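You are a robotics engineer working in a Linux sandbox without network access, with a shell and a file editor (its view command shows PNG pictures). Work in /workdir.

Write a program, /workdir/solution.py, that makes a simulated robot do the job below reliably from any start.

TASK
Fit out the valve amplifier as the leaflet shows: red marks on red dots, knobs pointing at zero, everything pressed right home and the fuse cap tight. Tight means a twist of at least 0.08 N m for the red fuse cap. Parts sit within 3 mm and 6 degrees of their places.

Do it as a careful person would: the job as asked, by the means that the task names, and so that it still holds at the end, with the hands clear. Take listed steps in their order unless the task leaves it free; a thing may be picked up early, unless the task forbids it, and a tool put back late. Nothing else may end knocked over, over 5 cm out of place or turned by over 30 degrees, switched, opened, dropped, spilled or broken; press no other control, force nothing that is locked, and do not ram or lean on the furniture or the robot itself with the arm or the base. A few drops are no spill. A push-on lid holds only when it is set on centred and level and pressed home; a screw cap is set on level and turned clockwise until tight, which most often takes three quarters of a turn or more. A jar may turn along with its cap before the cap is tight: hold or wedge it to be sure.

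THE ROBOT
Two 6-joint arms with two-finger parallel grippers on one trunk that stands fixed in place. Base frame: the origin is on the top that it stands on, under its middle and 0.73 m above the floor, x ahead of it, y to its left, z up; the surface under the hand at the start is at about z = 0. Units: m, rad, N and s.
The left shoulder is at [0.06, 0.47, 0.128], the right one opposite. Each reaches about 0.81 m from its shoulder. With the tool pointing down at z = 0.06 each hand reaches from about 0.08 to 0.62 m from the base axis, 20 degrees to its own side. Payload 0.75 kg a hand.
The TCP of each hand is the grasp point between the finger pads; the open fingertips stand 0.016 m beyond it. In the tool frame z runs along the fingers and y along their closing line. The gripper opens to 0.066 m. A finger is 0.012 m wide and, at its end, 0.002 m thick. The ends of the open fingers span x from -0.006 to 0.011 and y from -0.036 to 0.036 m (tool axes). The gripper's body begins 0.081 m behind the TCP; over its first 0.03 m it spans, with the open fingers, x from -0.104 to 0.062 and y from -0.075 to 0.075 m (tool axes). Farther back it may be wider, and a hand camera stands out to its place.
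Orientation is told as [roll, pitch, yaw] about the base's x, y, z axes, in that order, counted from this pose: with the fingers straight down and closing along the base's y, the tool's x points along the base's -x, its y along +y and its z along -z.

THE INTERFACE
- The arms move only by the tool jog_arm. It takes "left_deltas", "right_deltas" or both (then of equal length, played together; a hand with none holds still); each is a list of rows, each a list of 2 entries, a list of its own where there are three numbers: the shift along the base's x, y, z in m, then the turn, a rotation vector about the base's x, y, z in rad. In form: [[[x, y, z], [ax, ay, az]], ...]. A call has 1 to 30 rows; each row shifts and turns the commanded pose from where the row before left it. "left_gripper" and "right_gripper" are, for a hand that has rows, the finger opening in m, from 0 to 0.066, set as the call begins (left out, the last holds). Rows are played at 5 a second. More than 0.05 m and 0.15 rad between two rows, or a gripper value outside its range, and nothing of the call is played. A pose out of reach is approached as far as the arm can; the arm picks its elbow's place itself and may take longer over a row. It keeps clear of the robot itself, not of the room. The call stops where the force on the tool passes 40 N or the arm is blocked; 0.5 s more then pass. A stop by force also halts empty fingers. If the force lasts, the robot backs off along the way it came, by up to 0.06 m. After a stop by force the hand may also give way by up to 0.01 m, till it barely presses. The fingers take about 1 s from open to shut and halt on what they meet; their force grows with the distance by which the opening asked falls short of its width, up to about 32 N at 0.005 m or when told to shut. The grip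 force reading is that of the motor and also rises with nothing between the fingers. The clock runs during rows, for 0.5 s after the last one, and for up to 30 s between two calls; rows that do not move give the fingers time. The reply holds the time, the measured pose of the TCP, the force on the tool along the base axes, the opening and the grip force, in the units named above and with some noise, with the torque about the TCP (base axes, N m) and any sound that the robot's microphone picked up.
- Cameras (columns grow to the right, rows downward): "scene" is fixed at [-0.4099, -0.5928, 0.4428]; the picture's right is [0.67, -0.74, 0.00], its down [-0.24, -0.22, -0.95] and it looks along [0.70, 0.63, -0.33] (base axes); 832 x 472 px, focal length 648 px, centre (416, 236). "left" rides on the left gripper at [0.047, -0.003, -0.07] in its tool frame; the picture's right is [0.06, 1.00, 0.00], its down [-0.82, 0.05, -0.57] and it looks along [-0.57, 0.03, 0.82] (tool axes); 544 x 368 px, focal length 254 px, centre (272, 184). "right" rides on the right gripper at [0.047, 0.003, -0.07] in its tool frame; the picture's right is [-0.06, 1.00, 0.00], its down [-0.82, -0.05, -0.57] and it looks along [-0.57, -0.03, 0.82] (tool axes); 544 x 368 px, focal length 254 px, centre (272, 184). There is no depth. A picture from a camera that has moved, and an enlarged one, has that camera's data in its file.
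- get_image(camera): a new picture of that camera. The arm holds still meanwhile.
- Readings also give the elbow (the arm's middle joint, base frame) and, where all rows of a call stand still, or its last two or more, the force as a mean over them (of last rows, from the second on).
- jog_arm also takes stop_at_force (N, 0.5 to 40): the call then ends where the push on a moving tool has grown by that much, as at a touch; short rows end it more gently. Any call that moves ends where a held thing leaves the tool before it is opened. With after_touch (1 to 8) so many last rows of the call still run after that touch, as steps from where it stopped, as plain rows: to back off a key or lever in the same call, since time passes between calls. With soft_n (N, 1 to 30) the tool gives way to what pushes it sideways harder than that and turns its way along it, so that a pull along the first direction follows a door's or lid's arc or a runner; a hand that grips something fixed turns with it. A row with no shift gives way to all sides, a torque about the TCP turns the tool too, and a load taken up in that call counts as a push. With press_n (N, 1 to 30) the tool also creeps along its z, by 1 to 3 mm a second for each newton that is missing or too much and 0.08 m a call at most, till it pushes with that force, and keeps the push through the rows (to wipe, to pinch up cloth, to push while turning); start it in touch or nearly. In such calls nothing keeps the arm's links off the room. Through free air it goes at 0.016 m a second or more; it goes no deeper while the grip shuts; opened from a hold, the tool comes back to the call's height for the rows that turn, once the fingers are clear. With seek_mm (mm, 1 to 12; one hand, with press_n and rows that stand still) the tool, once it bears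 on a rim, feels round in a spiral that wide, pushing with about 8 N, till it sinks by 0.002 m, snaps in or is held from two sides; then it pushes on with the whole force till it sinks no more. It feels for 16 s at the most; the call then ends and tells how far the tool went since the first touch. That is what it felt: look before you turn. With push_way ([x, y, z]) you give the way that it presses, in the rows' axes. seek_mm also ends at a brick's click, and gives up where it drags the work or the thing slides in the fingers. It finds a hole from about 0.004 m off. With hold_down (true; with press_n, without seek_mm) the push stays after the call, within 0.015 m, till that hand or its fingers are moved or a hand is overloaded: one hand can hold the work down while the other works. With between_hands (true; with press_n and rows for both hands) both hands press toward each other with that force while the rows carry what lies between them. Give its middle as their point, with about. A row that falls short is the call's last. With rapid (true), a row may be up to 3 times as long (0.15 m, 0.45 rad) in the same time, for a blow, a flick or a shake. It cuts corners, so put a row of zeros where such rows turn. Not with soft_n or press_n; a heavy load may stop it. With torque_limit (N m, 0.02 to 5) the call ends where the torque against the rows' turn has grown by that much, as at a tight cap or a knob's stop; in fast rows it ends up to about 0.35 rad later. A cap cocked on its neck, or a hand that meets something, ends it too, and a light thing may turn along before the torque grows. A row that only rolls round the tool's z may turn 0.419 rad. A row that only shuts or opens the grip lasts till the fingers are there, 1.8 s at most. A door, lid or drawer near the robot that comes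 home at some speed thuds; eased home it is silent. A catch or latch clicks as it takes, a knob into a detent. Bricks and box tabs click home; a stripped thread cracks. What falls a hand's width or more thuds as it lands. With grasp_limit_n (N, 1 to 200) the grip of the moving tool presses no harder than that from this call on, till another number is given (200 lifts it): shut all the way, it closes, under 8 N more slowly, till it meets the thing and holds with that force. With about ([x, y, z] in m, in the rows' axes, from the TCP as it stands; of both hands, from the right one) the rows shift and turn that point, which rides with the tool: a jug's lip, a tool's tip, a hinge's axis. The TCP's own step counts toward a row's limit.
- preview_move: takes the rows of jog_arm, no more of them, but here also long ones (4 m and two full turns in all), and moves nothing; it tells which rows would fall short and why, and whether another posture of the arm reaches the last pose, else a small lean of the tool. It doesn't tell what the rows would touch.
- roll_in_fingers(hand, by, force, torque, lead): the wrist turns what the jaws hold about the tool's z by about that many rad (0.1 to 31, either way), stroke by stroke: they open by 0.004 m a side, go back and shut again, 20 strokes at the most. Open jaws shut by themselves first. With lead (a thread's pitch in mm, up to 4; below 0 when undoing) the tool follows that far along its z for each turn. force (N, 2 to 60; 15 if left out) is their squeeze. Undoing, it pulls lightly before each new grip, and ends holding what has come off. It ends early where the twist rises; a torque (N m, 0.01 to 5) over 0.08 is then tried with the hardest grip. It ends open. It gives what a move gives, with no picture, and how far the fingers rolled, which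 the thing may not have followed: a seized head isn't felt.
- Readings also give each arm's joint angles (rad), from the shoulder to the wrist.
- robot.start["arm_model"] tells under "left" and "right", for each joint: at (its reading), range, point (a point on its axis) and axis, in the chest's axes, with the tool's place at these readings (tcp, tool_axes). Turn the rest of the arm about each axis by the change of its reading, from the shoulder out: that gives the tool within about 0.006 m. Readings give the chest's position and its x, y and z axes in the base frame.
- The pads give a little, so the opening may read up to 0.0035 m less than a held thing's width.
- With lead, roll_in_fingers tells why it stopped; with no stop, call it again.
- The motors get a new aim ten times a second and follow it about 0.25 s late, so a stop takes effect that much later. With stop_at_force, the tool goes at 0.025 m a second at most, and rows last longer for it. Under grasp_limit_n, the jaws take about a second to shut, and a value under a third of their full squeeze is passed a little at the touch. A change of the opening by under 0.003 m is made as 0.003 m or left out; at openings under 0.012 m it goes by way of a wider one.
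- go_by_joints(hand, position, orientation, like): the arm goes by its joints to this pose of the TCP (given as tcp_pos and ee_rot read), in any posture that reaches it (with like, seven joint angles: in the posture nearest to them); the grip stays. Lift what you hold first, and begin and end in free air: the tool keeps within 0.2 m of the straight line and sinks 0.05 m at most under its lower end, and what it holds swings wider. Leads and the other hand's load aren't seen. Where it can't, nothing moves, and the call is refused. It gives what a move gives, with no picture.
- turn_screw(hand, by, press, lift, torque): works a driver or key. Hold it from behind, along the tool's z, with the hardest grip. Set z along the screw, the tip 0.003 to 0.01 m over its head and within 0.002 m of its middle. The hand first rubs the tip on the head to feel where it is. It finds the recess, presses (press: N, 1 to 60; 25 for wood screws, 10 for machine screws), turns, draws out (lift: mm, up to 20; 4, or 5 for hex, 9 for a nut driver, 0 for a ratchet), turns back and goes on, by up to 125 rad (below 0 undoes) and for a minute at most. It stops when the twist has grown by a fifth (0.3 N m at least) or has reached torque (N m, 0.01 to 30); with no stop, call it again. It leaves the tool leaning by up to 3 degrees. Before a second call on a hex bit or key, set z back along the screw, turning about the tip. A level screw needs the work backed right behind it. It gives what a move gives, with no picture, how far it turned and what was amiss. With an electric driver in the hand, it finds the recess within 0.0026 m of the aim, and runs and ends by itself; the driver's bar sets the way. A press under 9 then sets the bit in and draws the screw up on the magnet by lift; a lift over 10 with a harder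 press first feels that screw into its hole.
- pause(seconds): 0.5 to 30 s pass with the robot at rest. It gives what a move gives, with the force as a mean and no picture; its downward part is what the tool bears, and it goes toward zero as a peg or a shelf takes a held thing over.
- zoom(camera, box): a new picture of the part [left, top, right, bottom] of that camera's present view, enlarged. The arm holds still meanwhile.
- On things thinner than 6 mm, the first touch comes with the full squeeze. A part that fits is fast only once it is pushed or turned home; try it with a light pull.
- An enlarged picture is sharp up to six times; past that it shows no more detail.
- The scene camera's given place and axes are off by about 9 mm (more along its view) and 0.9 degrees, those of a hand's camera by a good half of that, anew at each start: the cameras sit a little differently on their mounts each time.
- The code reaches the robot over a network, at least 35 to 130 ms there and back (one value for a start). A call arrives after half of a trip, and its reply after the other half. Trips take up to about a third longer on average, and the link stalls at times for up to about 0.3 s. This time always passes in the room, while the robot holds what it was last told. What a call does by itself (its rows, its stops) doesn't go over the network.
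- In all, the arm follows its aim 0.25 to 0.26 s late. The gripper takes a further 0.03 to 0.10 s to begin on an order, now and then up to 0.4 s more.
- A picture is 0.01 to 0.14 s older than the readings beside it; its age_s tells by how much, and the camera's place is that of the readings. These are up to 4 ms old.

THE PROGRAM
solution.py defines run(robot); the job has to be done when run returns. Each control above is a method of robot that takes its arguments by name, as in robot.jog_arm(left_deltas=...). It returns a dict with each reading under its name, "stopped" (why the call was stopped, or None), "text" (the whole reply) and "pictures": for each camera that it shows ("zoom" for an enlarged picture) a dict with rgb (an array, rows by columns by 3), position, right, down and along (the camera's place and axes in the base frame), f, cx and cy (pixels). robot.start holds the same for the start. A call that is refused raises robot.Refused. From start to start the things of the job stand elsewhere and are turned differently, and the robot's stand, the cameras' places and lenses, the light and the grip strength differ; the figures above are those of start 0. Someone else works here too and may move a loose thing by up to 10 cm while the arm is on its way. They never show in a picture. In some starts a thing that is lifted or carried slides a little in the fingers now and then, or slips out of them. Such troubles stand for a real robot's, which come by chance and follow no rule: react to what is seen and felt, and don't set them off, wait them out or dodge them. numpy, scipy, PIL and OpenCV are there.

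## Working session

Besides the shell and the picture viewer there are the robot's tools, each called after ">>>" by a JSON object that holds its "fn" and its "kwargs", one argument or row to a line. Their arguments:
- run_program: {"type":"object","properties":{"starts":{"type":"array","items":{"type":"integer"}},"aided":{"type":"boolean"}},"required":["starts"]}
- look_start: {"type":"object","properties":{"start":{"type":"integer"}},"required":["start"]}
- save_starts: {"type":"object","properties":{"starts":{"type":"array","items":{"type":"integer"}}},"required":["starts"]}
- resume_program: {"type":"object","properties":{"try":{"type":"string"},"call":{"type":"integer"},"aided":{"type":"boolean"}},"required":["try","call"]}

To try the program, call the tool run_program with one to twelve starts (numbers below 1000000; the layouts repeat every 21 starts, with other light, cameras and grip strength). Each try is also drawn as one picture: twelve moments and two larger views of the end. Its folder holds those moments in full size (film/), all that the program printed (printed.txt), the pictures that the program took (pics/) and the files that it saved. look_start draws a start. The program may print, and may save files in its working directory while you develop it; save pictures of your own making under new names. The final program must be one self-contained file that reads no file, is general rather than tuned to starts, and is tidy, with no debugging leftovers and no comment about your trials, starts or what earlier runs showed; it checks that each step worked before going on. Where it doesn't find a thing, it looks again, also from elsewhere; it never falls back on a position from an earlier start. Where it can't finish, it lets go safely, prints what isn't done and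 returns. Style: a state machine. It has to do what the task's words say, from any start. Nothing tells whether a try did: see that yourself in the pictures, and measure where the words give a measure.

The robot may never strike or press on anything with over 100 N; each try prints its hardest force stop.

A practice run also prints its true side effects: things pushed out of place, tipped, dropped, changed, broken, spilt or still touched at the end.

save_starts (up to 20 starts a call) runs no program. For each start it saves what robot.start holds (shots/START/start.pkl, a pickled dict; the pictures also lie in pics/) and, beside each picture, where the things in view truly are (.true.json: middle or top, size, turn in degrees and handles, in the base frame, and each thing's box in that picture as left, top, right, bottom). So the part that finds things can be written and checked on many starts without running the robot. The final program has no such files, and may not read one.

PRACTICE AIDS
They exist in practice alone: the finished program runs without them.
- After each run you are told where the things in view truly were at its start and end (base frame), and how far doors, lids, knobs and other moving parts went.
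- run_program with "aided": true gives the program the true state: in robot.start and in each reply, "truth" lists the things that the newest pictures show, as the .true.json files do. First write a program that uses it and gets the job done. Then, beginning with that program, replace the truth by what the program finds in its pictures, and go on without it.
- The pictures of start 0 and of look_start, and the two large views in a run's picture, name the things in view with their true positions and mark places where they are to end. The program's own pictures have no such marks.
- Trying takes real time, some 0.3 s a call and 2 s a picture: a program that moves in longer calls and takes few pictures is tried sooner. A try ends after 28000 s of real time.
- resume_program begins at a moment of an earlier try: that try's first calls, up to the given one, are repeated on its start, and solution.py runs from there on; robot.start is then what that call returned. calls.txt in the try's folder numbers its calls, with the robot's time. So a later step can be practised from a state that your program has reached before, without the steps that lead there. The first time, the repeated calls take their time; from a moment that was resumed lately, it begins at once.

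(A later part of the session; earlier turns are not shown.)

```bash
cd /workdir; cat src/54_shapes.py src/56_fitting.py src/58_things.py
```

```text
# ------------------------------------------------------------------------------------------------
# What the things look like. Each is a set of convex pieces, sizes in mm. A part's frame has z up
# and its mark toward -y, and its origin in the face that it sits on when it is home.
# ------------------------------------------------------------------------------------------------

# How a piece differs from what is round it, as weights of log R, G and B; None: in any way.
LOOKS = {"dark": (0.0, -0.5, -0.5), "bright": (0.4, 0.4, 0.2), "red": (0.7, -0.7, 0.0),
         "blue": (-0.7, 0.0, 0.7), "wood": (1.0, 0.0, -1.0), "cream": (1.1, 1.1, -1.7), "any": None}


class Piece:
    """A solid piece hides all behind it, a glass one only the solid pieces, a flat one nothing."""

    def __init__(self, corners, look, weight=1.0, make="solid"):
        self.corners, self.look, self.weight, self.make = MM * np.array(corners, float), look, weight, make
        if make != "flat":
            self.faces = np.unique(ConvexHull(self.corners).equations.round(6), axis=0)

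    def hides(self, eye, points):
        """Whether the piece lies between the eye and each of the points."""
        start = self.faces[:, :3] @ eye + self.faces[:, 3] + 0.15 * MM
        slope = (points - eye) @ self.faces[:, :3].T
        share = -start / np.where(slope == 0, 1e-12, slope)
        return np.where(slope < 0, share, 0).max(1) < np.where(slope >= 0, share, 1).min(1).clip(max=1)


def lathe(profile, x=0.0, y=0.0, sides=32):
    """The corners of a round piece; the profile lists heights and radii."""
    return [[x + r * np.cos(a), y + r * np.sin(a), z] for z, r in profile for a in circle(sides)]


def brick(xs, ys, zs):
    return list(itertools.product(xs, ys, zs))


def bar(start, end, radius):
    solid = rod(start, end, radius)
    return moved(solid.pose, lathe([(-solid.half[2], radius), (solid.half[2], radius)], sides=12))


def pins(places, depth=16, radius=1.55):
    return [Piece(lathe([(-depth, 0.5), (2.5 - depth, radius), (0, radius)], *place / MM, sides=12), "bright", 0.7)
            for place in places]


def red_rib(radius, bottom, top):
    return Piece(brick((-2, 2), (-radius - 0.6, -radius + 0.2), (bottom, top)), "red", 3.0)


def mica(height):
    return Piece(lathe([(height - 0.35, 11), (height + 0.35, 11)]), "bright", 0.7, make="flat")


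def glass(profile):
    return Piece(lathe(profile), "any", 0.4, "glass")


@dataclass(eq=False)
class Shape:
    """The body looks the same all round its z axis, if there are marks; the marks tell its turn."""
    body: list
    marks: list = field(default_factory=list)

    @property
    def pieces(self):
        return self.body + self.marks

    @cached_property
    def corners(self):
        return np.vstack([piece.corners for piece in self.pieces])

    @cached_property
    def middle(self):
        return (self.corners.min(0) + self.corners.max(0)) / 2


def knob_shape(radius):
    return Shape([Piece(lathe([(0, radius + 1.7), (2.5, radius + 1.7)]), "cream"),
                  Piece(lathe([(2.5, radius), (17.8, radius), (19, radius - 1.2)]), "cream", 0.7),
                  Piece(lathe([(19, radius - 1.2)]), "bright", make="flat")],
                 [Piece(brick((-0.8, 0.8), (-radius + 0.5, -1), (19, 19.15)), "dark", 3.0),
                  Piece(brick((-0.8, 0.8), (-radius - 0.3, -radius), (3, 18)), "dark", 2.0)])


def guard_shape():
    feet = [(-77, -28), (77, -28), (77, 28), (-77, 28)]
    return Shape([Piece(bar((*foot, 0), (*foot, 104.5), 3.5), "dark") for foot in feet]
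                 + [Piece(bar((*a, z), (*b, z), 1.8), "dark", 0.5) for a, b in zip(feet, feet[1:] + feet[:1])
                    for z in (26, 52, 78)]
                 + [Piece(brick((-81, 81), (-31.5, 31.5), (104.5, 106.5)), "dark"),
                    Piece(brick((-24, 24), (-6, 6), (118, 132)), "wood", 3.0)]
                 + [Piece(brick((x - 3, x + 3), (-23, 23), (106.5,)), "bright", 0.5, make="flat")
                    for x in np.arange(-5.5, 6) * 11.85]
                 + pins(MM * np.array(feet), 11, 2.0))


VALVE_BASE = Piece(lathe([(0, 14.4), (0.8, 15.2), (20, 15.2)]), "dark", 1.5)
SMALL_VALVE_SHAPE = Shape([VALVE_BASE, glass([(20, 13.4), (24, 14), (62, 14), (69, 11), (73, 3)]), mica(31.5), mica(54)],
                          [red_rib(15.2, 2, 14), *pins(VALVE_PINS)])
LARGE_VALVE_SHAPE = Shape([VALVE_BASE, glass([(20, 13.5), (48, 18.8), (55, 19.4), (64, 16.8), (72, 13.3)]),
                           glass([(72, 13.3), (81, 12.5), (88, 8), (91, 2)]), mica(30), mica(72)],
                          [red_rib(15.2, 2, 14), *pins(VALVE_PINS)])
CAPACITOR_SHAPE = Shape([Piece(lathe([(0, 14.6), (0.8, 15.4), (14, 15.4)]), "dark"),
                         Piece(lathe([(14, 16.8), (60, 16.8), (62, 15)]), "blue")],
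                        [red_rib(15.4, 1, 13), *pins(CAPACITOR_PINS)])
FUSE_SHAPE = Shape([Piece(lathe([(0, 3.15), (32, 3.15)], sides=16), "any")])
CAP_SHAPE = Shape([Piece(lathe([(0, 10.8), (20.5, 10.8), (22, 9.5)]), "red")])
LARGE_KNOB_SHAPE, SMALL_KNOB_SHAPE, GUARD_SHAPE = knob_shape(15.8), knob_shape(10.8), guard_shape()

BLOCK_TOP, FUSE_BLOCK_TOP = 21 * MM, 16 * MM
BLOCK_HOLES = MM * np.array([[x, y, 21] for x in (-33, 33) for y in (-33, 33)])
VALVE_BLOCK_SHAPE = Shape([Piece(brick((-62, 62), (-62, 62), (0, 21)), "wood")]
                          + [Piece(lathe([(21, 12)], x, y), "dark", make="flat") for x, y, _ in BLOCK_HOLES / MM])
FUSE_BLOCK_SHAPE = Shape([Piece(brick((-20, 20), (-20, 20), (0, 16)), "wood"),
                          Piece(brick((-20, 20), (-20, 20), (16,)), "bright", make="flat")])
HOLDER_SHAPE = Shape([Piece(lathe([(0, 10), (5, 10)]), "dark"), Piece(lathe([(5, 6.5), (11, 6.5)]), "any")])
LEAFLET_SHAPE = Shape([Piece([[x, y, z] for x in (-210, 210) for y, z in ((-96, 2), (96, 265))], "bright", make="flat")])
# ------------------------------------------------------------------------------------------------
# Fitting a shape's outlines to the edges in pictures
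# ------------------------------------------------------------------------------------------------

CLEAR_EDGE = 0.12


@dataclass
class Outline:
    """Points on the outlines of pieces: in the room, in the picture, and their outward normals."""
    points: np.ndarray
    pixels: np.ndarray
    normals: np.ndarray
    owners: np.ndarray


def outline(view, pieces, pose, spacing, hiders=None, floor=-1.0):
    """The outlines that the view can show of the pieces, but for what lies below the floor."""
    camera = inverse(pose) @ view.pose
    points, normals, owners = [], [], []
    for index, piece in enumerate(pieces):
        pixels = view.project(piece.corners, camera)
        ring = cv2.convexHull(pixels.astype(np.float32), returnPoints=False).ravel()
        ring = np.append(ring, ring[0])
        depth = np.maximum((piece.corners[ring] - place(camera)) @ camera[:3, 2], 0.02)
        sides = np.diff(pixels[ring], axis=0)
        run = np.concatenate([[0], np.cumsum(length(sides) * (depth[1:] + depth[:-1]) / 2 / view.focal + 1e-9)])
        count = max(4, int(run[-1] / spacing))
        marks = (np.arange(count) + 0.5) * run[-1] / count
        side = np.searchsorted(run, marks) - 1
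        share = ((marks - run[side]) / (run[side + 1] - run[side]))[:, None]
        points.append(piece.corners[ring[side]] * (1 - share) + piece.corners[ring[side + 1]] * share)
        normals.append(unit(sides[side][:, ::-1] * [1, -1]))
        owners.append(np.full(count, index))
    points, normals, owners = np.vstack(points), np.vstack(normals), np.concatenate(owners)
    placed = moved(pose, points)
    pixels = view.project(placed)
    seen = view.shows(pixels) & (placed[:, 2] > floor)
    solid = np.array([piece.make == "solid" for piece in pieces])[owners]
    for piece in pieces if hiders is None else hiders:
        exposed = seen & solid if piece.make == "glass" else seen
        if piece.make != "flat" and exposed.any():
            seen[exposed] = ~piece.hides(place(camera), points[exposed])
    return Outline(placed[seen], pixels[seen], normals[seen], owners[seen])


def contrast(pieces, owners, drops):
    """How well the changes of log colour from inside to outside (n x ... x 3) suit each piece's look."""
    weights = np.float32([LOOKS[piece.look] or (0, 0, 0) for piece in pieces])[owners]
    weights = weights.reshape(len(owners), *[1] * (drops.ndim - 2), 3)
    return np.where(weights.any(-1), (drops * weights).sum(-1), length(drops) * 0.7)


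def edge_candidates(view, pieces, line, reach):
    """For each outline point the strongest few edges across it: their distances (m) and strengths."""
    scale = view.focal / np.maximum((line.points - place(view.pose)) @ view.pose[:3, 2], 0.02)
    step = max(0.7, np.median(scale) * reach / 14)
    count = int(np.median(scale) * reach / step) + 4
    steps = np.arange(-count, count + 1) * step
    across = line.pixels[:, None] + steps[:, None] * line.normals[:, None]
    along = line.normals[:, None, ::-1] * [-1, 1] * np.maximum(1, 0.4 * MM * scale)[:, None, None]
    profile = sum(sample(view.logs(step * 0.7), across + k * along) for k in (-1, 0, 1)) / 3
    drops = (profile[:, :-4] + 2 * profile[:, 1:-3] - 2 * profile[:, 3:-1] - profile[:, 4:]) / 3
    response = contrast(pieces, line.owners, drops) * view.shows_well(across[:, 2:-2])
    before, at, after = response[:, :-2], response[:, 1:-1], response[:, 2:]
    strength = np.where((at > before) & (at >= after) & (at > 0), at ** 2 / (at ** 2 + CLEAR_EDGE ** 2), 0)
    offsets = (steps[3:-3] + peak_offset(before, at, after) * step) / scale[:, None]
    best = np.argsort(-strength, 1)[:, :5]
    return np.take_along_axis(offsets, best, 1), np.take_along_axis(strength, best, 1), scale


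@dataclass
class Fit:
    """A fitted pose; support tells for each piece what share of its outline lay on edges."""
    pose: np.ndarray
    score: float = 0.0
    support: np.ndarray = None
    amount: np.ndarray = None


def fit_outlines(views, pieces, pose, frame, doubt, reaches, floor=-1.0, start=None):
    """Fits the pieces to the views' edges.

    The pose is what is expected, within doubt (six numbers, in the frame); the search begins at
    start, or there, and reaches less far in each round.
    """
    x = np.zeros(6) if start is None else numbers(inverse(frame) @ start @ inverse(pose) @ frame)
    weights = np.array([piece.weight for piece in pieces])
    spacing = max(1.2 * MM, length(np.ptp(np.vstack([piece.corners for piece in pieces]), axis=0)) / 60)
    for reach in reaches:
        current = frame @ motion(x)
        rows = []
        for view in views:
            line = outline(view, pieces, current @ inverse(frame) @ pose, spacing, floor=floor)
            if len(line.owners) >= 4:
                offsets, strengths, scale = edge_candidates(view, pieces, line, reach)
                local = moved(inverse(current), line.points)
                nudged = [view.project(moved(frame @ motion(x + 1e-5 * nudge), local)) for nudge in np.eye(6)]
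                slopes = np.einsum("knd,nd->nk", nudged - line.pixels, line.normals) / 1e-5 / scale[:, None]
                rows.append((offsets, strengths, slopes, line.owners, np.maximum(0.2 * MM, 0.6 / scale)))
        if not rows:
            return Fit(pose, 0.0, np.zeros(len(pieces)), np.zeros(len(pieces)))
        offsets, strengths, slopes, owners, noise = map(np.concatenate, zip(*rows))
        change = np.zeros(6)
        for share in np.geomspace(1 / 2, 1 / 6, 8):
            blur = np.maximum(noise, reach * share)
            belief = strengths * np.exp(-0.5 * ((offsets - (slopes @ change)[:, None]) / blur[:, None]) ** 2)
            total = belief.sum(1) + 1e-9
            trust = 0.3 * weights[owners] * total / (total + 0.15) / blur ** 2
            normal = slopes.T @ (slopes * trust[:, None]) + np.diag(1 / np.square(doubt))
            change = np.linalg.solve(normal, slopes.T @ (trust * (belief * offsets).sum(1) / total)
                                     - x / np.square(doubt))
        x = x + change
    misses = (offsets - (slopes @ change)[:, None]) / (1.6 * noise[:, None])
    hits = (strengths * np.exp(-0.5 * misses ** 2)).max(1)
    amount = np.bincount(owners, minlength=len(pieces)) * spacing
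    support = np.bincount(owners, hits, len(pieces)) * spacing / (amount + 1e-9)
    score = (support * amount) @ weights / (amount @ weights)
    return Fit(frame @ motion(x) @ inverse(frame) @ pose, score, support, amount)


def scan_outline(view, pieces, poses, shifts, cell, hiders=None, floor=-1.0, spacing=None):
    """How strongly edges support each pose moved by each shift: poses by shifts, in metres of outline."""
    weights = np.array([piece.weight for piece in pieces])
    spacing = spacing or 1.5 * cell
    scale = view.focal / length(place(poses[0]) - place(view.pose))
    step = max(1.0, 0.7 * cell * scale)
    logs = view.logs(0.6 * step)
    scores = np.zeros((len(poses), len(shifts)))
    for index, pose in enumerate(poses):
        line = outline(view, pieces, pose, spacing, hiders, floor)
        if len(line.owners):
            pixels = view.project(line.points[:, None] + shifts)
            normals = step * line.normals[:, None]
            drop = contrast(pieces, line.owners, sample(logs, pixels - normals) - sample(logs, pixels + normals))
            gain = drop * np.abs(drop) / (drop ** 2 + CLEAR_EDGE ** 2) * view.shows_well(pixels)
            scores[index] = spacing * weights[line.owners] @ (np.maximum(gain, -0.3) - 0.15)
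    return scores


def best_turn(views, shape, pose, floor=-1.0, turns=circle(72)):
    """The pose turned about its own z so that the marks fit best."""
    poses = pose @ turn("z", turns)
    scores = sum(scan_outline(view, shape.marks, poses, np.zeros((1, 3)), 0.8 * MM, shape.pieces, floor)[:, 0]
                 for view in views)
    return poses[scores.argmax()]
# ------------------------------------------------------------------------------------------------
# The kinds of things, how they rest and how they are held
# ------------------------------------------------------------------------------------------------

@dataclass
class Stance:
    """A way to rest: the pose over the point of the table under the middle, and the turns that look unlike."""
    pose: np.ndarray
    turns: np.ndarray
    floor: float = -1.0


def stance(shape, leaning=0.0, turns=(0.0,), lowest=0.0, floor=-1.0):
    pose = turn("x", leaning * DEG) @ shift(-shape.middle * UP)
    return Stance(shift(UP * (lowest - moved(pose, shape.corners)[:, 2].min())) @ pose, np.array(turns), floor)


@dataclass
class Hold:
    """A grip across the z axis, in mm: its height, how far the TCP stands back, the thing's width.

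    The fingertips stay above the lowest height.
    """
    height: float
    back: float
    width: float
    azimuths: np.ndarray = field(default_factory=lambda: circle(24))
    cost: float = 0.0
    lowest: float = 0.0


@dataclass(eq=False)
class Kind:
    """A kind of thing.

    spot: the look and the radius of the patch by which it is noticed from afar
    depth: the way from its first touch at its place till it is home
    push: the most force that it gets on that way
    headroom: how far over its place it is brought first
    side_view: how far from its axis the holding hand's camera has to be to see it well
    swing: how far it may swing between the pads from one look to the next
    """
    name: str
    shape: Shape
    solids: list
    stances: list
    spot: tuple
    holds: list = field(default_factory=list)
    depth: float = 0.0
    push: float = 0.0
    headroom: float = 0.03
    side_view: float = 1e-6
    swing: float = 0.1

    @cached_property
    def balls(self):
        return np.vstack([solid.balls() for solid in self.solids])

    @cached_property
    def size(self):
        return length(np.ptp(self.shape.corners, axis=0))


def plug_in(name, shape, radius, top, leaning, look, holds):
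    stances = [stance(shape, lowest=BLOCK_TOP - 16 * MM, floor=BLOCK_TOP - 0.5 * MM), stance(shape, leaning, circle(36))]
    return Kind(name, shape, [cylinder(radius, 0, top), cylinder(0.011, -0.016, 0)], stances, (look, 0.02), holds,
                depth=16 * MM, push=29.0, side_view=0.06)


def knob(name, shape, radius):
    holds = [Hold(height, back, 2 * radius, cost=cost, lowest=3)
             for height, back, cost in ((12, 8, 0.0), (13, 10, 0.2), (15, 11, 0.5))]
    return Kind(name, shape, [cylinder(radius * MM, 0, 0.019)], [stance(shape)], ("bright", radius * MM), holds,
                depth=10 * MM, push=29.0, swing=0.05)


SMALL_VALVE = plug_in("small valve", SMALL_VALVE_SHAPE, 0.015, 0.073, 91, "dark",
                      [Hold(36, 0, 28), Hold(36, 6, 28, cost=0.1), Hold(52, 0, 28, cost=0.2)])
LARGE_VALVE = plug_in("large valve", LARGE_VALVE_SHAPE, 0.0194, 0.091, 86, "dark",
                      [Hold(54, 0, 38.8), Hold(54, 5, 38.8, cost=0.1)])
CAPACITOR = plug_in("capacitor", CAPACITOR_SHAPE, 0.0168, 0.062, 90, "blue",
                    [Hold(32, 0, 33.6), Hold(32, 5, 33.6, cost=0.1), Hold(46, 0, 33.6, cost=0.2)])
FUSE = Kind("fuse", FUSE_SHAPE, [cylinder(3.2 * MM, 0, 0.032)],
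            [stance(FUSE_SHAPE, lowest=5 * MM, floor=FUSE_BLOCK_TOP), stance(FUSE_SHAPE, 90, circle(36)[:18])],
            ("bright", 0.005), [Hold(27, 11, 6.3)], depth=22 * MM, push=5.0, side_view=0.08)
CAP = Kind("fuse cap", CAP_SHAPE, [cylinder(0.011, 0, 0.022)], [stance(CAP_SHAPE)], ("red", 0.011),
           [Hold(14, 6, 21.6)], depth=9 * MM, push=5.0, swing=0.02)
LARGE_KNOB, SMALL_KNOB = knob("large knob", LARGE_KNOB_SHAPE, 15.8), knob("small knob", SMALL_KNOB_SHAPE, 10.8)
GUARD = Kind("guard", GUARD_SHAPE, [box([-0.081, -0.032, -0.011], [0.081, 0.032, 0.1065]),
                                    box([-0.024, -0.006, 0.1065], [0.024, 0.006, 0.132])],
             [stance(GUARD_SHAPE, 0, circle(48)[:24]), stance(GUARD_SHAPE, 90, circle(48))], ("dark", 0.05),
             [Hold(125, 4, 12, circle(2)), Hold(125, 5, 48, circle(2) + np.pi / 2, cost=0.5)],
             depth=11 * MM, push=31.0, headroom=0.1)
VALVE_BLOCK = Kind("valve block", VALVE_BLOCK_SHAPE, [box([-0.062, -0.062, 0], [0.062, 0.062, BLOCK_TOP])],
                   [stance(VALVE_BLOCK_SHAPE, 0, circle(48)[:12])], ("wood", 0.06))
FUSE_BLOCK = Kind("fuse block", FUSE_BLOCK_SHAPE, [box([-0.02, -0.02, 0], [0.02, 0.02, FUSE_BLOCK_TOP])],
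                  [stance(FUSE_BLOCK_SHAPE, 0, circle(32)[:8])], ("wood", 0.02))
LEAFLET = Kind("leaflet", LEAFLET_SHAPE,
               [box([-0.215, -0.1, -0.01], [0.215, 0.1, 0.012]),
                box([-0.215, 0, -0.2], [0.215, 0.332, 0.005]).at(shift([0, -0.096, 0]) @ turn("x", 54 * DEG))],
               [stance(LEAFLET_SHAPE, 0, DEG * np.arange(-110, -69, 2.0), 2 * MM)], ("bright", 0.1))
CAMERA_ON_TOOL = np.array([0.047, 0.0, -0.07])
FINGERTIP = MM * np.array([[-4, 0, 16], [9, 0, 16]])
PLUG_INS = SMALL_VALVE, LARGE_VALVE, CAPACITOR


def holes_for(kind, things):
    """The mouths of the blocks' holes in which a kind of part can stand."""
    block, holes = (FUSE_BLOCK, [UP * FUSE_BLOCK_TOP]) if kind is FUSE else (VALVE_BLOCK, BLOCK_HOLES)
    return [hole for thing in things if thing.kind is block for hole in moved(flattened(thing.pose), holes)]


@dataclass(eq=False)
class Thing:
    """A thing in the room. It has a home, in the chassis frame, once it is fitted."""
    kind: Kind
    pose: np.ndarray
    home: np.ndarray = None

    @property
    def middle(self):
        return place(self.pose, self.kind.shape.middle)

    @property
    def solids(self):
        return [solid.at(self.pose) for solid in self.kind.solids]

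    @property
    def bodies(self):
        """The corners of each piece that can hide something."""
        return [moved(self.pose, piece.corners) for piece in self.kind.shape.body]


@dataclass
class Step:
    """A part and its place in the chassis frame; the turns are those that will do there."""
    kind: Kind
    home: np.ndarray
    turns: np.ndarray = field(default_factory=lambda: np.zeros(1))

    @property
    def homes(self):
        return self.home @ turn("z", self.turns)


STEPS = [Step(SMALL_VALVE, shift([*VALVE_SOCKETS[0], SOCKET_TOP])),
         Step(SMALL_VALVE, shift([*VALVE_SOCKETS[1], SOCKET_TOP])),
         Step(LARGE_VALVE, shift([*VALVE_SOCKETS[2], SOCKET_TOP])),
         Step(CAPACITOR, shift([*CAPACITOR_SOCKET, SOCKET_TOP])),
         Step(FUSE, shift([*FUSE_HOLDER, PLATE - 11 * MM]), circle(24)),
         Step(CAP, shift([*FUSE_HOLDER, PLATE + 5 * MM]), circle(24)),
         Step(LARGE_KNOB, shift([*SHAFTS[0], PLATE + 2 * MM])),
         Step(SMALL_KNOB, shift([*SHAFTS[1], PLATE + 2 * MM])),
         Step(GUARD, shift([*JACKS.mean(0), PLATE + MM]), circle(2))]


@dataclass
class Grip:
    """The tool's pose in a thing's frame, the thing's width there, and the height of the grip on its axis."""
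    pose: np.ndarray
    width: float
    height: float
    cost: float = 0.0

    @property
    def gap(self):
        return min(self.width + 0.024, WIDE_OPEN)


def grips_for(thing):
    """The grips that close level on the thing as it rests and keep the hand clear of it.

    A grip costs more if it leans, or if the hand's camera would see the thing only from its end.
    """
    upward = np.arctan2(thing.pose[2, 1], thing.pose[2, 0]) if thing.kind is not GUARD else 0.0
    grips = []
    for hold in thing.kind.holds:
        azimuth, tilt = grid(hold.azimuths + upward, DEG * np.arange(-75, 76, 7.5))
        poses = shift(UP * hold.height * MM) @ pointing(azimuth, tilt, 0) @ shift(-UP * hold.back * MM)
        costs = hold.cost + 0.6 * (tilt / (45 * DEG)) ** 2
        costs += 4 * np.maximum(1 - length(place(poses, CAMERA_ON_TOOL)[:, :2]) / thing.kind.side_view, 0).clip(max=0.5)
        batch = [Grip(pose, hold.width * MM, hold.height * MM, cost) for pose, cost in zip(poses, costs)]
        room = clearance(*placed_balls(poses, gripper_balls(batch[0].gap)), thing.kind.solids)
        level = np.abs((thing.pose @ poses)[:, 2, 1]) < 0.08
        lowest = moved(poses, FINGERTIP)[..., 2].min(1)
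        grips += itertools.compress(batch, level & (room > 2 * MM) & (lowest > hold.lowest * MM))
    return grips
```

```bash
cd /workdir; cat src/60_looking.py src/62_examining.py src/64_finding.py src/70_cell.py
```

```text
# ------------------------------------------------------------------------------------------------
# Where to look from, and finding out how the arms and cameras truly sit
# ------------------------------------------------------------------------------------------------

# Things are looked at this far above the picture's middle, where the fingers are not in the way.
SIGHT_LINE = turn("x", 23 * DEG)
UNCALIBRATED, CALIBRATED = (0.03, 0.08), (1.5 * MM, 0.005)


def vantages(arm, target, distances, tilts, azimuths=circle(12), rolls=circle(12)):
    """Postures in reach that look at the target, with the distance, tilt and azimuth of each."""
    distance, tilt, azimuth, roll = grid(distances, tilts, azimuths, rolls)
    cameras = (shift(target) @ pointing(azimuth, tilt, roll) @ shift(-distance[:, None] * UP)
               @ inverse(SIGHT_LINE))
    joints = arm.solve(cameras @ inverse(arm.mount), margin=0.06)
    good = np.isfinite(joints[:, 0])
    return joints[good], distance[good], tilt[good], azimuth[good]


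def in_sight(arm, joints, points):
    """For each posture, which points show in the picture beside the open fingers."""
    local = moved(inverse(tool_pose(arm.side, joints) @ arm.mount), points)
    across, down = np.moveaxis(local[..., :2] / np.maximum(local[..., 2:], 1e-3), -1, 0)
    inside = (np.abs(across) < 0.98) & (np.abs(down) < 0.67)
    return inside & ((down < -0.24) | (np.abs(across - 0.04) < 0.26 + 0.3 * np.maximum(down, 0)))


def calibrate(arms, sightings, chassis):
    """Fits the joints' offsets and the cameras' mounts to sightings of the chassis.

    A sighting is a view and the camera's pose in the chassis frame. The chassis lies flat on the
    table and stays put from one sighting to the next, but for a jump when someone moves it.
    Returns how far each sighting disagrees, in mm.
    """
    mounts = [arm.given_mount for arm in arms]
    owners = np.array([arms.index(view.arm) for view, _ in sightings])
    motors = np.array([view.motors for view, _ in sightings])
    seen = inverse(np.array([camera for _, camera in sightings])) @ shift(UP * PLATE)
    level = shift(UP * PLATE)
    weights = np.array([1, 1, 1, 0.25, 0.25, 0.25]) / MM
    spread = np.tile([0.05, 0.02, 0.02, 0.06, 0.04, 0.06, 0.004, 0.004, 0.008, 0.012, 0.012, 0.012], len(arms))

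    def plates(x):
        poses = np.empty_like(seen)
        for index, (arm, own) in enumerate(zip(arms, x.reshape(-1, 12))):
            mine = owners == index
            poses[mine] = tool_pose(arm.side, motors[mine] + own[:6]) @ mounts[index] @ motion(own[6:]) @ seen[mine]
        return inverse(chassis @ level) @ poses

    def misses(x, scale):
        errors = numbers(plates(x)) * weights
        groups = [errors[:, 2:5]] + [(errors[step:] - errors[:-step])[:, [0, 1, 5]] / 2 for step in (1, 2, 3)]
        softened = [group / (1 + (group ** 2).sum(1, keepdims=True) / scale ** 2) ** 0.45 for group in groups]
        return np.concatenate([group.ravel() / 0.4 for group in softened] + [x / spread])

    x = np.zeros(12 * len(arms))
    for scale in (30, 8, 3, 1.5):
        x = least_squares(misses, x, x_scale=spread, args=(scale,), method="lm").x
    for arm, mount, own in zip(arms, mounts, x.reshape(-1, 12)):
        arm.offsets, arm.mount = own[:6], mount @ motion(own[6:])
    return length((numbers(plates(x)) * weights)[:, 2:5])
# ------------------------------------------------------------------------------------------------
# Fitting things at rest and things in a hand
# ------------------------------------------------------------------------------------------------

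GOOD_FIT, FAIR_FIT, PLAIN_FIT = 0.3, 0.35, 0.5


def upright(pose):
    return lean(pose) < 45 * DEG


def floor_under(thing):
    """The height below which a thing that stands in a block is hidden."""
    return thing.kind.stances[0].floor if upright(thing.pose) else -1.0


def fit_resting(views, thing, reaches, slack=0.01, marks=False):
    """Fits a thing that rests as before, up to about the slack from where it was."""
    shape = thing.kind.shape
    if upright(thing.pose):
        frame, tumble = on_table(*thing.middle[:2], heading(thing.pose), thing.middle[2]), (0.01, 0.01)
    else:
        frame = on_table(*thing.middle[:2], np.arctan2(thing.pose[1, 2], thing.pose[0, 2]), thing.middle[2])
        tumble = (0.15 if marks else 0.005, 0.015)
    spin = 0.2 if marks or not upright(thing.pose) or len(thing.kind.stances[0].turns) > 1 else 1e-4
    return fit_outlines(views, shape.pieces if marks else shape.body, thing.pose, frame,
                        [slack, slack, 1.2 * MM, *tumble, spin], reaches, floor_under(thing))


def find_near(views, kind, point, radius, stances=None, cell=2 * MM):
    """The best fit of a thing of that kind, resting in any way, within the radius of the point."""
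    steps = np.arange(-round(radius / cell), round(radius / cell) + 1) * cell
    shifts = plane(steps, steps, 0.0).reshape(-1, 3)
    fits = []
    for rest in stances or kind.stances:
        poses = on_table(point[0], point[1], rest.turns) @ rest.pose
        scores = sum(scan_outline(view, kind.shape.body, poses, shifts, cell, floor=rest.floor,
                                  spacing=max(1.5 * cell, kind.size / 30)) for view in views[:2])
        best_pose, best_shift = np.unravel_index(scores.argmax(), scores.shape)
        guess = Thing(kind, shift(shifts[best_shift]) @ poses[best_pose])
        fits.append(fit_resting(views, guess, (2.5 * cell, 3 * MM, 1.5 * MM)))
    return max(fits, key=lambda fit: fit.score)


def mark_shown(fit, shape):
    """Whether the fit found the mark that tells a part's turn."""
    index = len(shape.body)
    return fit.support[index] > 0.45 and fit.amount[index] > 0.012


def fit_held(views, thing, grip, reaches, slack=1.0):
    """Fits a part that the fingers hold; it can slide and swing between the pads, and roll a little."""
    tool = thing.pose @ grip.pose
    centre, across = place(thing.pose, UP * grip.height), tool[:3, 1]
    frame = shift(centre)
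    frame[:3, 2] = thing.pose[:3, 2]
    frame[:3, 0] = unit(np.cross(across, frame[:3, 2]))
    frame[:3, 1] = np.cross(frame[:3, 2], frame[:3, 0])
    roll = 0.15 if thing.kind.shape.marks else 0.015
    return fit_outlines(views, thing.kind.shape.pieces, thing.pose, frame,
                        np.array([4 * MM, 1.5 * MM, 5 * MM, 0.015, thing.kind.swing, roll]) * [slack, 1, slack, 1, slack, 1], reaches)
# ------------------------------------------------------------------------------------------------
# Finding things anywhere on the table: spots of the right colour and size, then fits of the shape
# ------------------------------------------------------------------------------------------------

MAP_CELL = 4 * MM
MAP_XS, MAP_YS = np.arange(-0.04, 0.66, MAP_CELL), np.arange(-0.54, 0.54, MAP_CELL)
# What there is to find, look-alikes together; a second board like the leaflet's may stand by.
INVENTORY = [(LEAFLET, LEAFLET), (GUARD,), (VALVE_BLOCK,), (FUSE_BLOCK,), (CAPACITOR,), (CAP,),
             (LARGE_KNOB, SMALL_KNOB), (SMALL_VALVE, SMALL_VALVE, LARGE_VALVE), (FUSE,)]


def seen_from_above(view, height):
    """The view's log colours on a level map, less the table's, and where the map is seen."""
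    pixels = view.project(plane(MAP_XS, MAP_YS, height))
    logs, shown = sample(view.logs(1.2), pixels), view.shows_well(pixels)
    table = np.median(logs[shown], axis=0) if shown.any() else 0
    return (logs - table) * shown[..., None], np.float32(shown)


def likely_spots(views, look, radius, height, count):
    """The points at that height round which a patch of that radius has the look most."""
    total, weight = 0.0, 0.5
    for view in views:
        logs, shown = seen_from_above(view, height)
        channel = logs @ np.float32(LOOKS[look])
        (inner, cover), (outer, wide_cover) = ([cv2.GaussianBlur(image, (0, 0), share * radius / MAP_CELL)
                                                for image in (channel, shown)] for share in (0.6, 1.6))
        total = total + inner - cover * outer / (wide_cover + 1e-6)
        weight = weight + cover
    response = total / weight
    peaks = (response == cv2.dilate(response, np.ones((int(radius / MAP_CELL) * 2 + 3,) * 2))) & (response > 0.05)
    return plane(MAP_XS, MAP_YS, height)[peaks][np.argsort(-response[peaks])[:count]]


def best_views(views, thing, count):
    """The views that show most of a thing."""
    points = moved(thing.pose, thing.kind.balls[:, :3])
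    shares = np.array([view.shows_well(view.project(points)).mean() for view in views])
    ranks = shares - 0.3 * np.array([length(place(view.pose) - thing.middle) for view in views])
    return [views[index] for index in np.argsort(-ranks)[:count] if shares[index] > max(0.6 * shares.max(), 0.1)]


def candidates(views, bare_views, kind, things):
    """Yields fits of a kind of thing wherever there may be one: in a block, or at a likely spot."""
    guesses = []
    for rest in kind.stances:
        if rest.floor > 0:
            guesses += [(0, hole, rest, 4 * MM, views) for hole in holes_for(kind, things)]
        else:
            spots = likely_spots(bare_views, *kind.spot, place(rest.pose, kind.shape.middle)[2], 4 if kind.size > 0.15 else 9)
            guesses += [(rank, spot, rest, 0.008 + kind.size / 4, bare_views) for rank, spot in enumerate(spots)]
    for _, point, rest, radius, usable in sorted(guesses, key=lambda guess: guess[0]):
        near = best_views(usable, Thing(kind, on_table(*point[:2], 0) @ rest.pose), 3)
        if near:
            yield find_near(near, kind, point, radius, [rest], max(2.5 * MM, radius / 12))


def identify(views, bare_views, kinds, things):
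    """Finds one thing for each of some kinds that may look alike, each at a place of its own."""
    places, options = [], {}
    for kind in dict.fromkeys(kinds):
        for fit in candidates(views, bare_views, kind, things):
            middle = Thing(kind, fit.pose).middle
            index = next((i for i, other in enumerate(places) if length(other - middle) < kind.size / 3), len(places))
            places += [middle] * (index == len(places))
            options[kind, index] = max(options.get((kind, index), fit), fit, key=lambda option: option.score)
            if len(kinds) == 1 and fit.score > PLAIN_FIT:
                break
    fits = [[options.get((kind, index), Fit(None)) for index in range(len(places))] for kind in kinds]
    scores = np.reshape([[fit.score for fit in row] for row in fits], (len(kinds), len(places)))
    trace("identify", kinds=kinds, scores=scores, places=places)
    return [Thing(kinds[row], fits[row][column].pose) for row, column in zip(*linear_sum_assignment(scores, True))
            if scores[row, column] > FAIR_FIT]


def find_clutter(views):
    """Boxes round what stands out from the table in all views; what is broad is taken to be tall."""
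    maps = [seen_from_above(view, 0.008) for view in views]
    strange = np.min([np.where(shown > 0, np.abs(logs).max(-1), np.inf) for logs, shown in maps], 0)
    occupied, solids = np.uint8(np.isfinite(strange) & (strange > 0.5)), []
    for breadth, height in ((0.012, 0.035), (0.06, 0.15)):
        disc = cv2.getStructuringElement(cv2.MORPH_ELLIPSE, (round(breadth / MAP_CELL),) * 2)
        patches = cv2.morphologyEx(occupied, cv2.MORPH_OPEN, disc, borderValue=0)
        for contour in cv2.findContours(patches, cv2.RETR_EXTERNAL, cv2.CHAIN_APPROX_SIMPLE)[0]:
            middle, sides, angle = cv2.minAreaRect(contour)
            x, y = np.array([MAP_XS[0], MAP_YS[0]]) + MAP_CELL * np.array(middle)
            solids.append(Solid(on_table(x, y, angle * DEG), (*(MAP_CELL * (np.array(sides) + 1) / 2), height)))
    return solids


def take_stock(views, known):
    """The things that the views show beside the known ones, and boxes round whatever else is there."""
    things, bare_views = list(known), views
    for group in INVENTORY:
        kinds = list(group)
        for thing in known:
            if thing.kind in kinds:
                kinds.remove(thing.kind)
        found = identify(views, bare_views, kinds, things) if kinds else []
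        bare_views = [view.without([solid.corners for thing in found for solid in thing.solids]) for view in bare_views]
        things += found
    return things, find_clutter(bare_views)
# ------------------------------------------------------------------------------------------------
# The work cell: both arms and what is known about the things round them
# ------------------------------------------------------------------------------------------------

class Cell:
    def __init__(self, robot):
        self.link = Link(robot)
        self.arms = [Arm(self.link, name) for name in SIDES]
        self.chassis = None
        self.things = []
        self.unseen = [box([-0.1, -0.7, 0], [0.8, 0.7, 0.15]), box([0.52, -0.25, 0], [0.8, 0.36, 0.27])]

    def other(self, arm):
        return self.arms[1 - self.arms.index(arm)]

    def nearest(self, point):
        return min(self.arms, key=lambda arm: length(point - shoulder_of(arm.side)))

    def of_kind(self, kind):
        return [thing for thing in self.things if thing.kind is kind]

    def set_chassis(self, pose):
        self.chassis = pose
        for thing in self.things:
            if thing.home is not None:
                thing.pose = pose @ thing.home

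    def furniture(self, but=None):
        """The solids that stand on the table."""
        held = [arm.held for arm in self.arms]
        solids = [solid for thing in self.things if thing is not but and thing not in held for solid in thing.solids]
        if self.chassis is not None:
            solids += [solid.at(self.chassis) for solid in CHASSIS_SOLIDS]
        return [*solids, *ROBOT_BODY, *WORK_LIMITS, *self.unseen]

    def solids(self, arm):
        other = self.other(arm)
        carried = other.carried().solids if other.held else []
        return [TABLE, *self.furniture(), *arm_solids(other, other.joints), *carried]

    def go(self, arm, goal, gap=None, more=()):
        """Takes the arm through free space to the goal joints."""
        width = arm.gap if gap is None else max(gap, arm.gap)
        for path, pace in routes(arm, goal, [*self.solids(arm), *more], width, arm.load):
            if arm.can_follow(path):
                return arm.follow(path, min(pace, 0.7 if arm.held else 1.0), gap)
        arm.refused.append(goal)
        raise Setback(f"no free way for the {arm.name} arm")

    def go_to_best(self, arm, postures, costs, more=(), margin=0.025):
        """Goes to the cheapest free posture that there is a way to; returns its index."""
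        order = np.argsort(costs)
        gap = None if arm.held else WIDE_OPEN
        failures = 0
        for batch in np.array_split(order, len(order) // 60 + 1):
            room = arm_clearance(arm, postures[batch], [*self.solids(arm), *more], gap or arm.gap, arm.load)
            for index in batch[room > margin]:
                try:
                    self.go(arm, postures[index], gap)
                    return index
                except Setback:
                    failures += 1
                    if failures == 5 or arm.has_lost_hold():
                        raise
        raise Setback(f"no free posture for the {arm.name} arm")

    def park(self, arm):
        rest = np.array([0.15 * -arm.side, -0.6, 1.85, 0, 1.7, 0]) + arm.offsets
        if np.abs(arm.joints - rest)[:3].max() > 0.1:
            self.go(arm, rest)

    def sees(self, arm, joints, points, but=None, more=()):
        """For each posture, which of the points show in the picture with nothing in front of them."""
        eyes, which = np.unique(place(tool_pose(arm.side, joints) @ arm.mount).round(3), axis=0, return_inverse=True)
        steps = np.geomspace(0.008, 0.2, 18)[:, None]
        rays = points[:, None] + unit(eyes[:, None] - points)[:, :, None] * steps
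        clear = clearance(rays, np.zeros(len(steps)), [*self.furniture(but), *more]) > 0
        return clear[which.ravel()] & in_sight(arm, joints, points)

    def discover_chassis(self, arm):
        """Looks over the middle of the table, from one place after another, till the chassis shows."""
        for x, y in ((0.34, 0.0), (0.42, 0.05), (0.25, 0.0), (0.34, 0.15), (0.34, -0.15)):
            joints, _, tilt, _ = vantages(arm, [x, y, PLATE], [0.36], DEG * np.array([10, 20, 30]))
            area = plane(x + np.linspace(-0.15, 0.15, 5), y + np.linspace(-0.2, 0.2, 5), PLATE).reshape(-1, 3)
            self.go_to_best(arm, joints, 0.1 * travel(arm.joints, joints) + tilt - 3 * in_sight(arm, joints, area).mean(1))
            chassis, seen = search_chassis(arm.look(), UNCALIBRATED, (0.92, 1.0, 1.08))
            if len(seen) >= 12:
                return flattened(chassis)
        raise Setback("the chassis is nowhere to be seen")

    def sight_chassis(self, arm, wanted=9):
        """Sightings of the chassis from postures as unlike each other as can be."""
        chassis = self.chassis if self.chassis is not None else self.discover_chassis(arm)
        joints, _, tilt, _ = vantages(arm, place(chassis, [-0.035, 0, PLATE]), [0.25, 0.31, 0.38],
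                                      DEG * np.array([8, 20, 32, 42]), circle(16), circle(16))
        shown = in_sight(arm, joints, moved(chassis, SPOT_PLACES)).mean(1)
        sightings, visited = [], [arm.joints]
        for _ in range(2 * wanted):
            novelty = np.min([length((joints - other) * [3, 2, 2, 2, 2, 0.5]) for other in visited], 0)
            costs = 0.15 * travel(arm.joints, joints) - novelty + 6 * np.maximum(0.85 - shown, 0)
            visited.append(joints[self.go_to_best(arm, joints, costs)])
            view = arm.look(moved(chassis, SPOT_PLACES), 0.045)
            found, seen = search_chassis(view, UNCALIBRATED, (0.92, 1.0, 1.08))
            if len(seen) >= 20:
                sightings.append((view, inverse(found) @ view.pose))
                chassis = self.chassis = flattened(found)
            if len(sightings) == wanted:
                return sightings
        raise Setback(f"the {arm.name} camera saw the chassis too seldom")

    def calibrate(self):
        sightings = []
        for arm in self.arms:
            self.park(self.other(arm))
            sightings += self.sight_chassis(arm)
        errors = calibrate(self.arms, sightings, self.chassis)
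        view, camera = sightings[-1]
        self.chassis = flattened(tool_pose(view.arm.side, view.motors + view.arm.offsets) @ view.arm.mount @ inverse(camera))
        return sightings, errors

    def survey(self, arm):
        """Views that together cover the arm's half of the table."""
        cells = plane(np.arange(0.0, 0.58, 0.03), arm.side * np.arange(-0.06, 0.5, 0.03), 0.02).reshape(-1, 3)
        cells = cells[np.min([solid.distance(cells) for solid in ROBOT_BODY], 0) > 0]
        joints = np.vstack([vantages(arm, [x, arm.side * y, 0], [0.36], DEG * np.array([5, 18, 30]), circle(6))[0]
                            for x in (0.08, 0.2, 0.32, 0.44, 0.52) for y in (0.05, 0.2, 0.35)])
        sight = place(tool_pose(arm.side, joints) @ arm.mount)[:, None] - cells
        covers = in_sight(arm, joints, cells) & (unit(sight)[..., 2] > np.cos(42 * DEG))
        need, views = np.ones(len(cells)), []
        while (need == 1).mean() > 0.02 and len(views) < 8:
            index = self.go_to_best(arm, joints, 3 * travel(arm.joints, joints) - covers @ need)
            views.append(arm.look())
            need[covers[index]] *= 0.15
        return views
```

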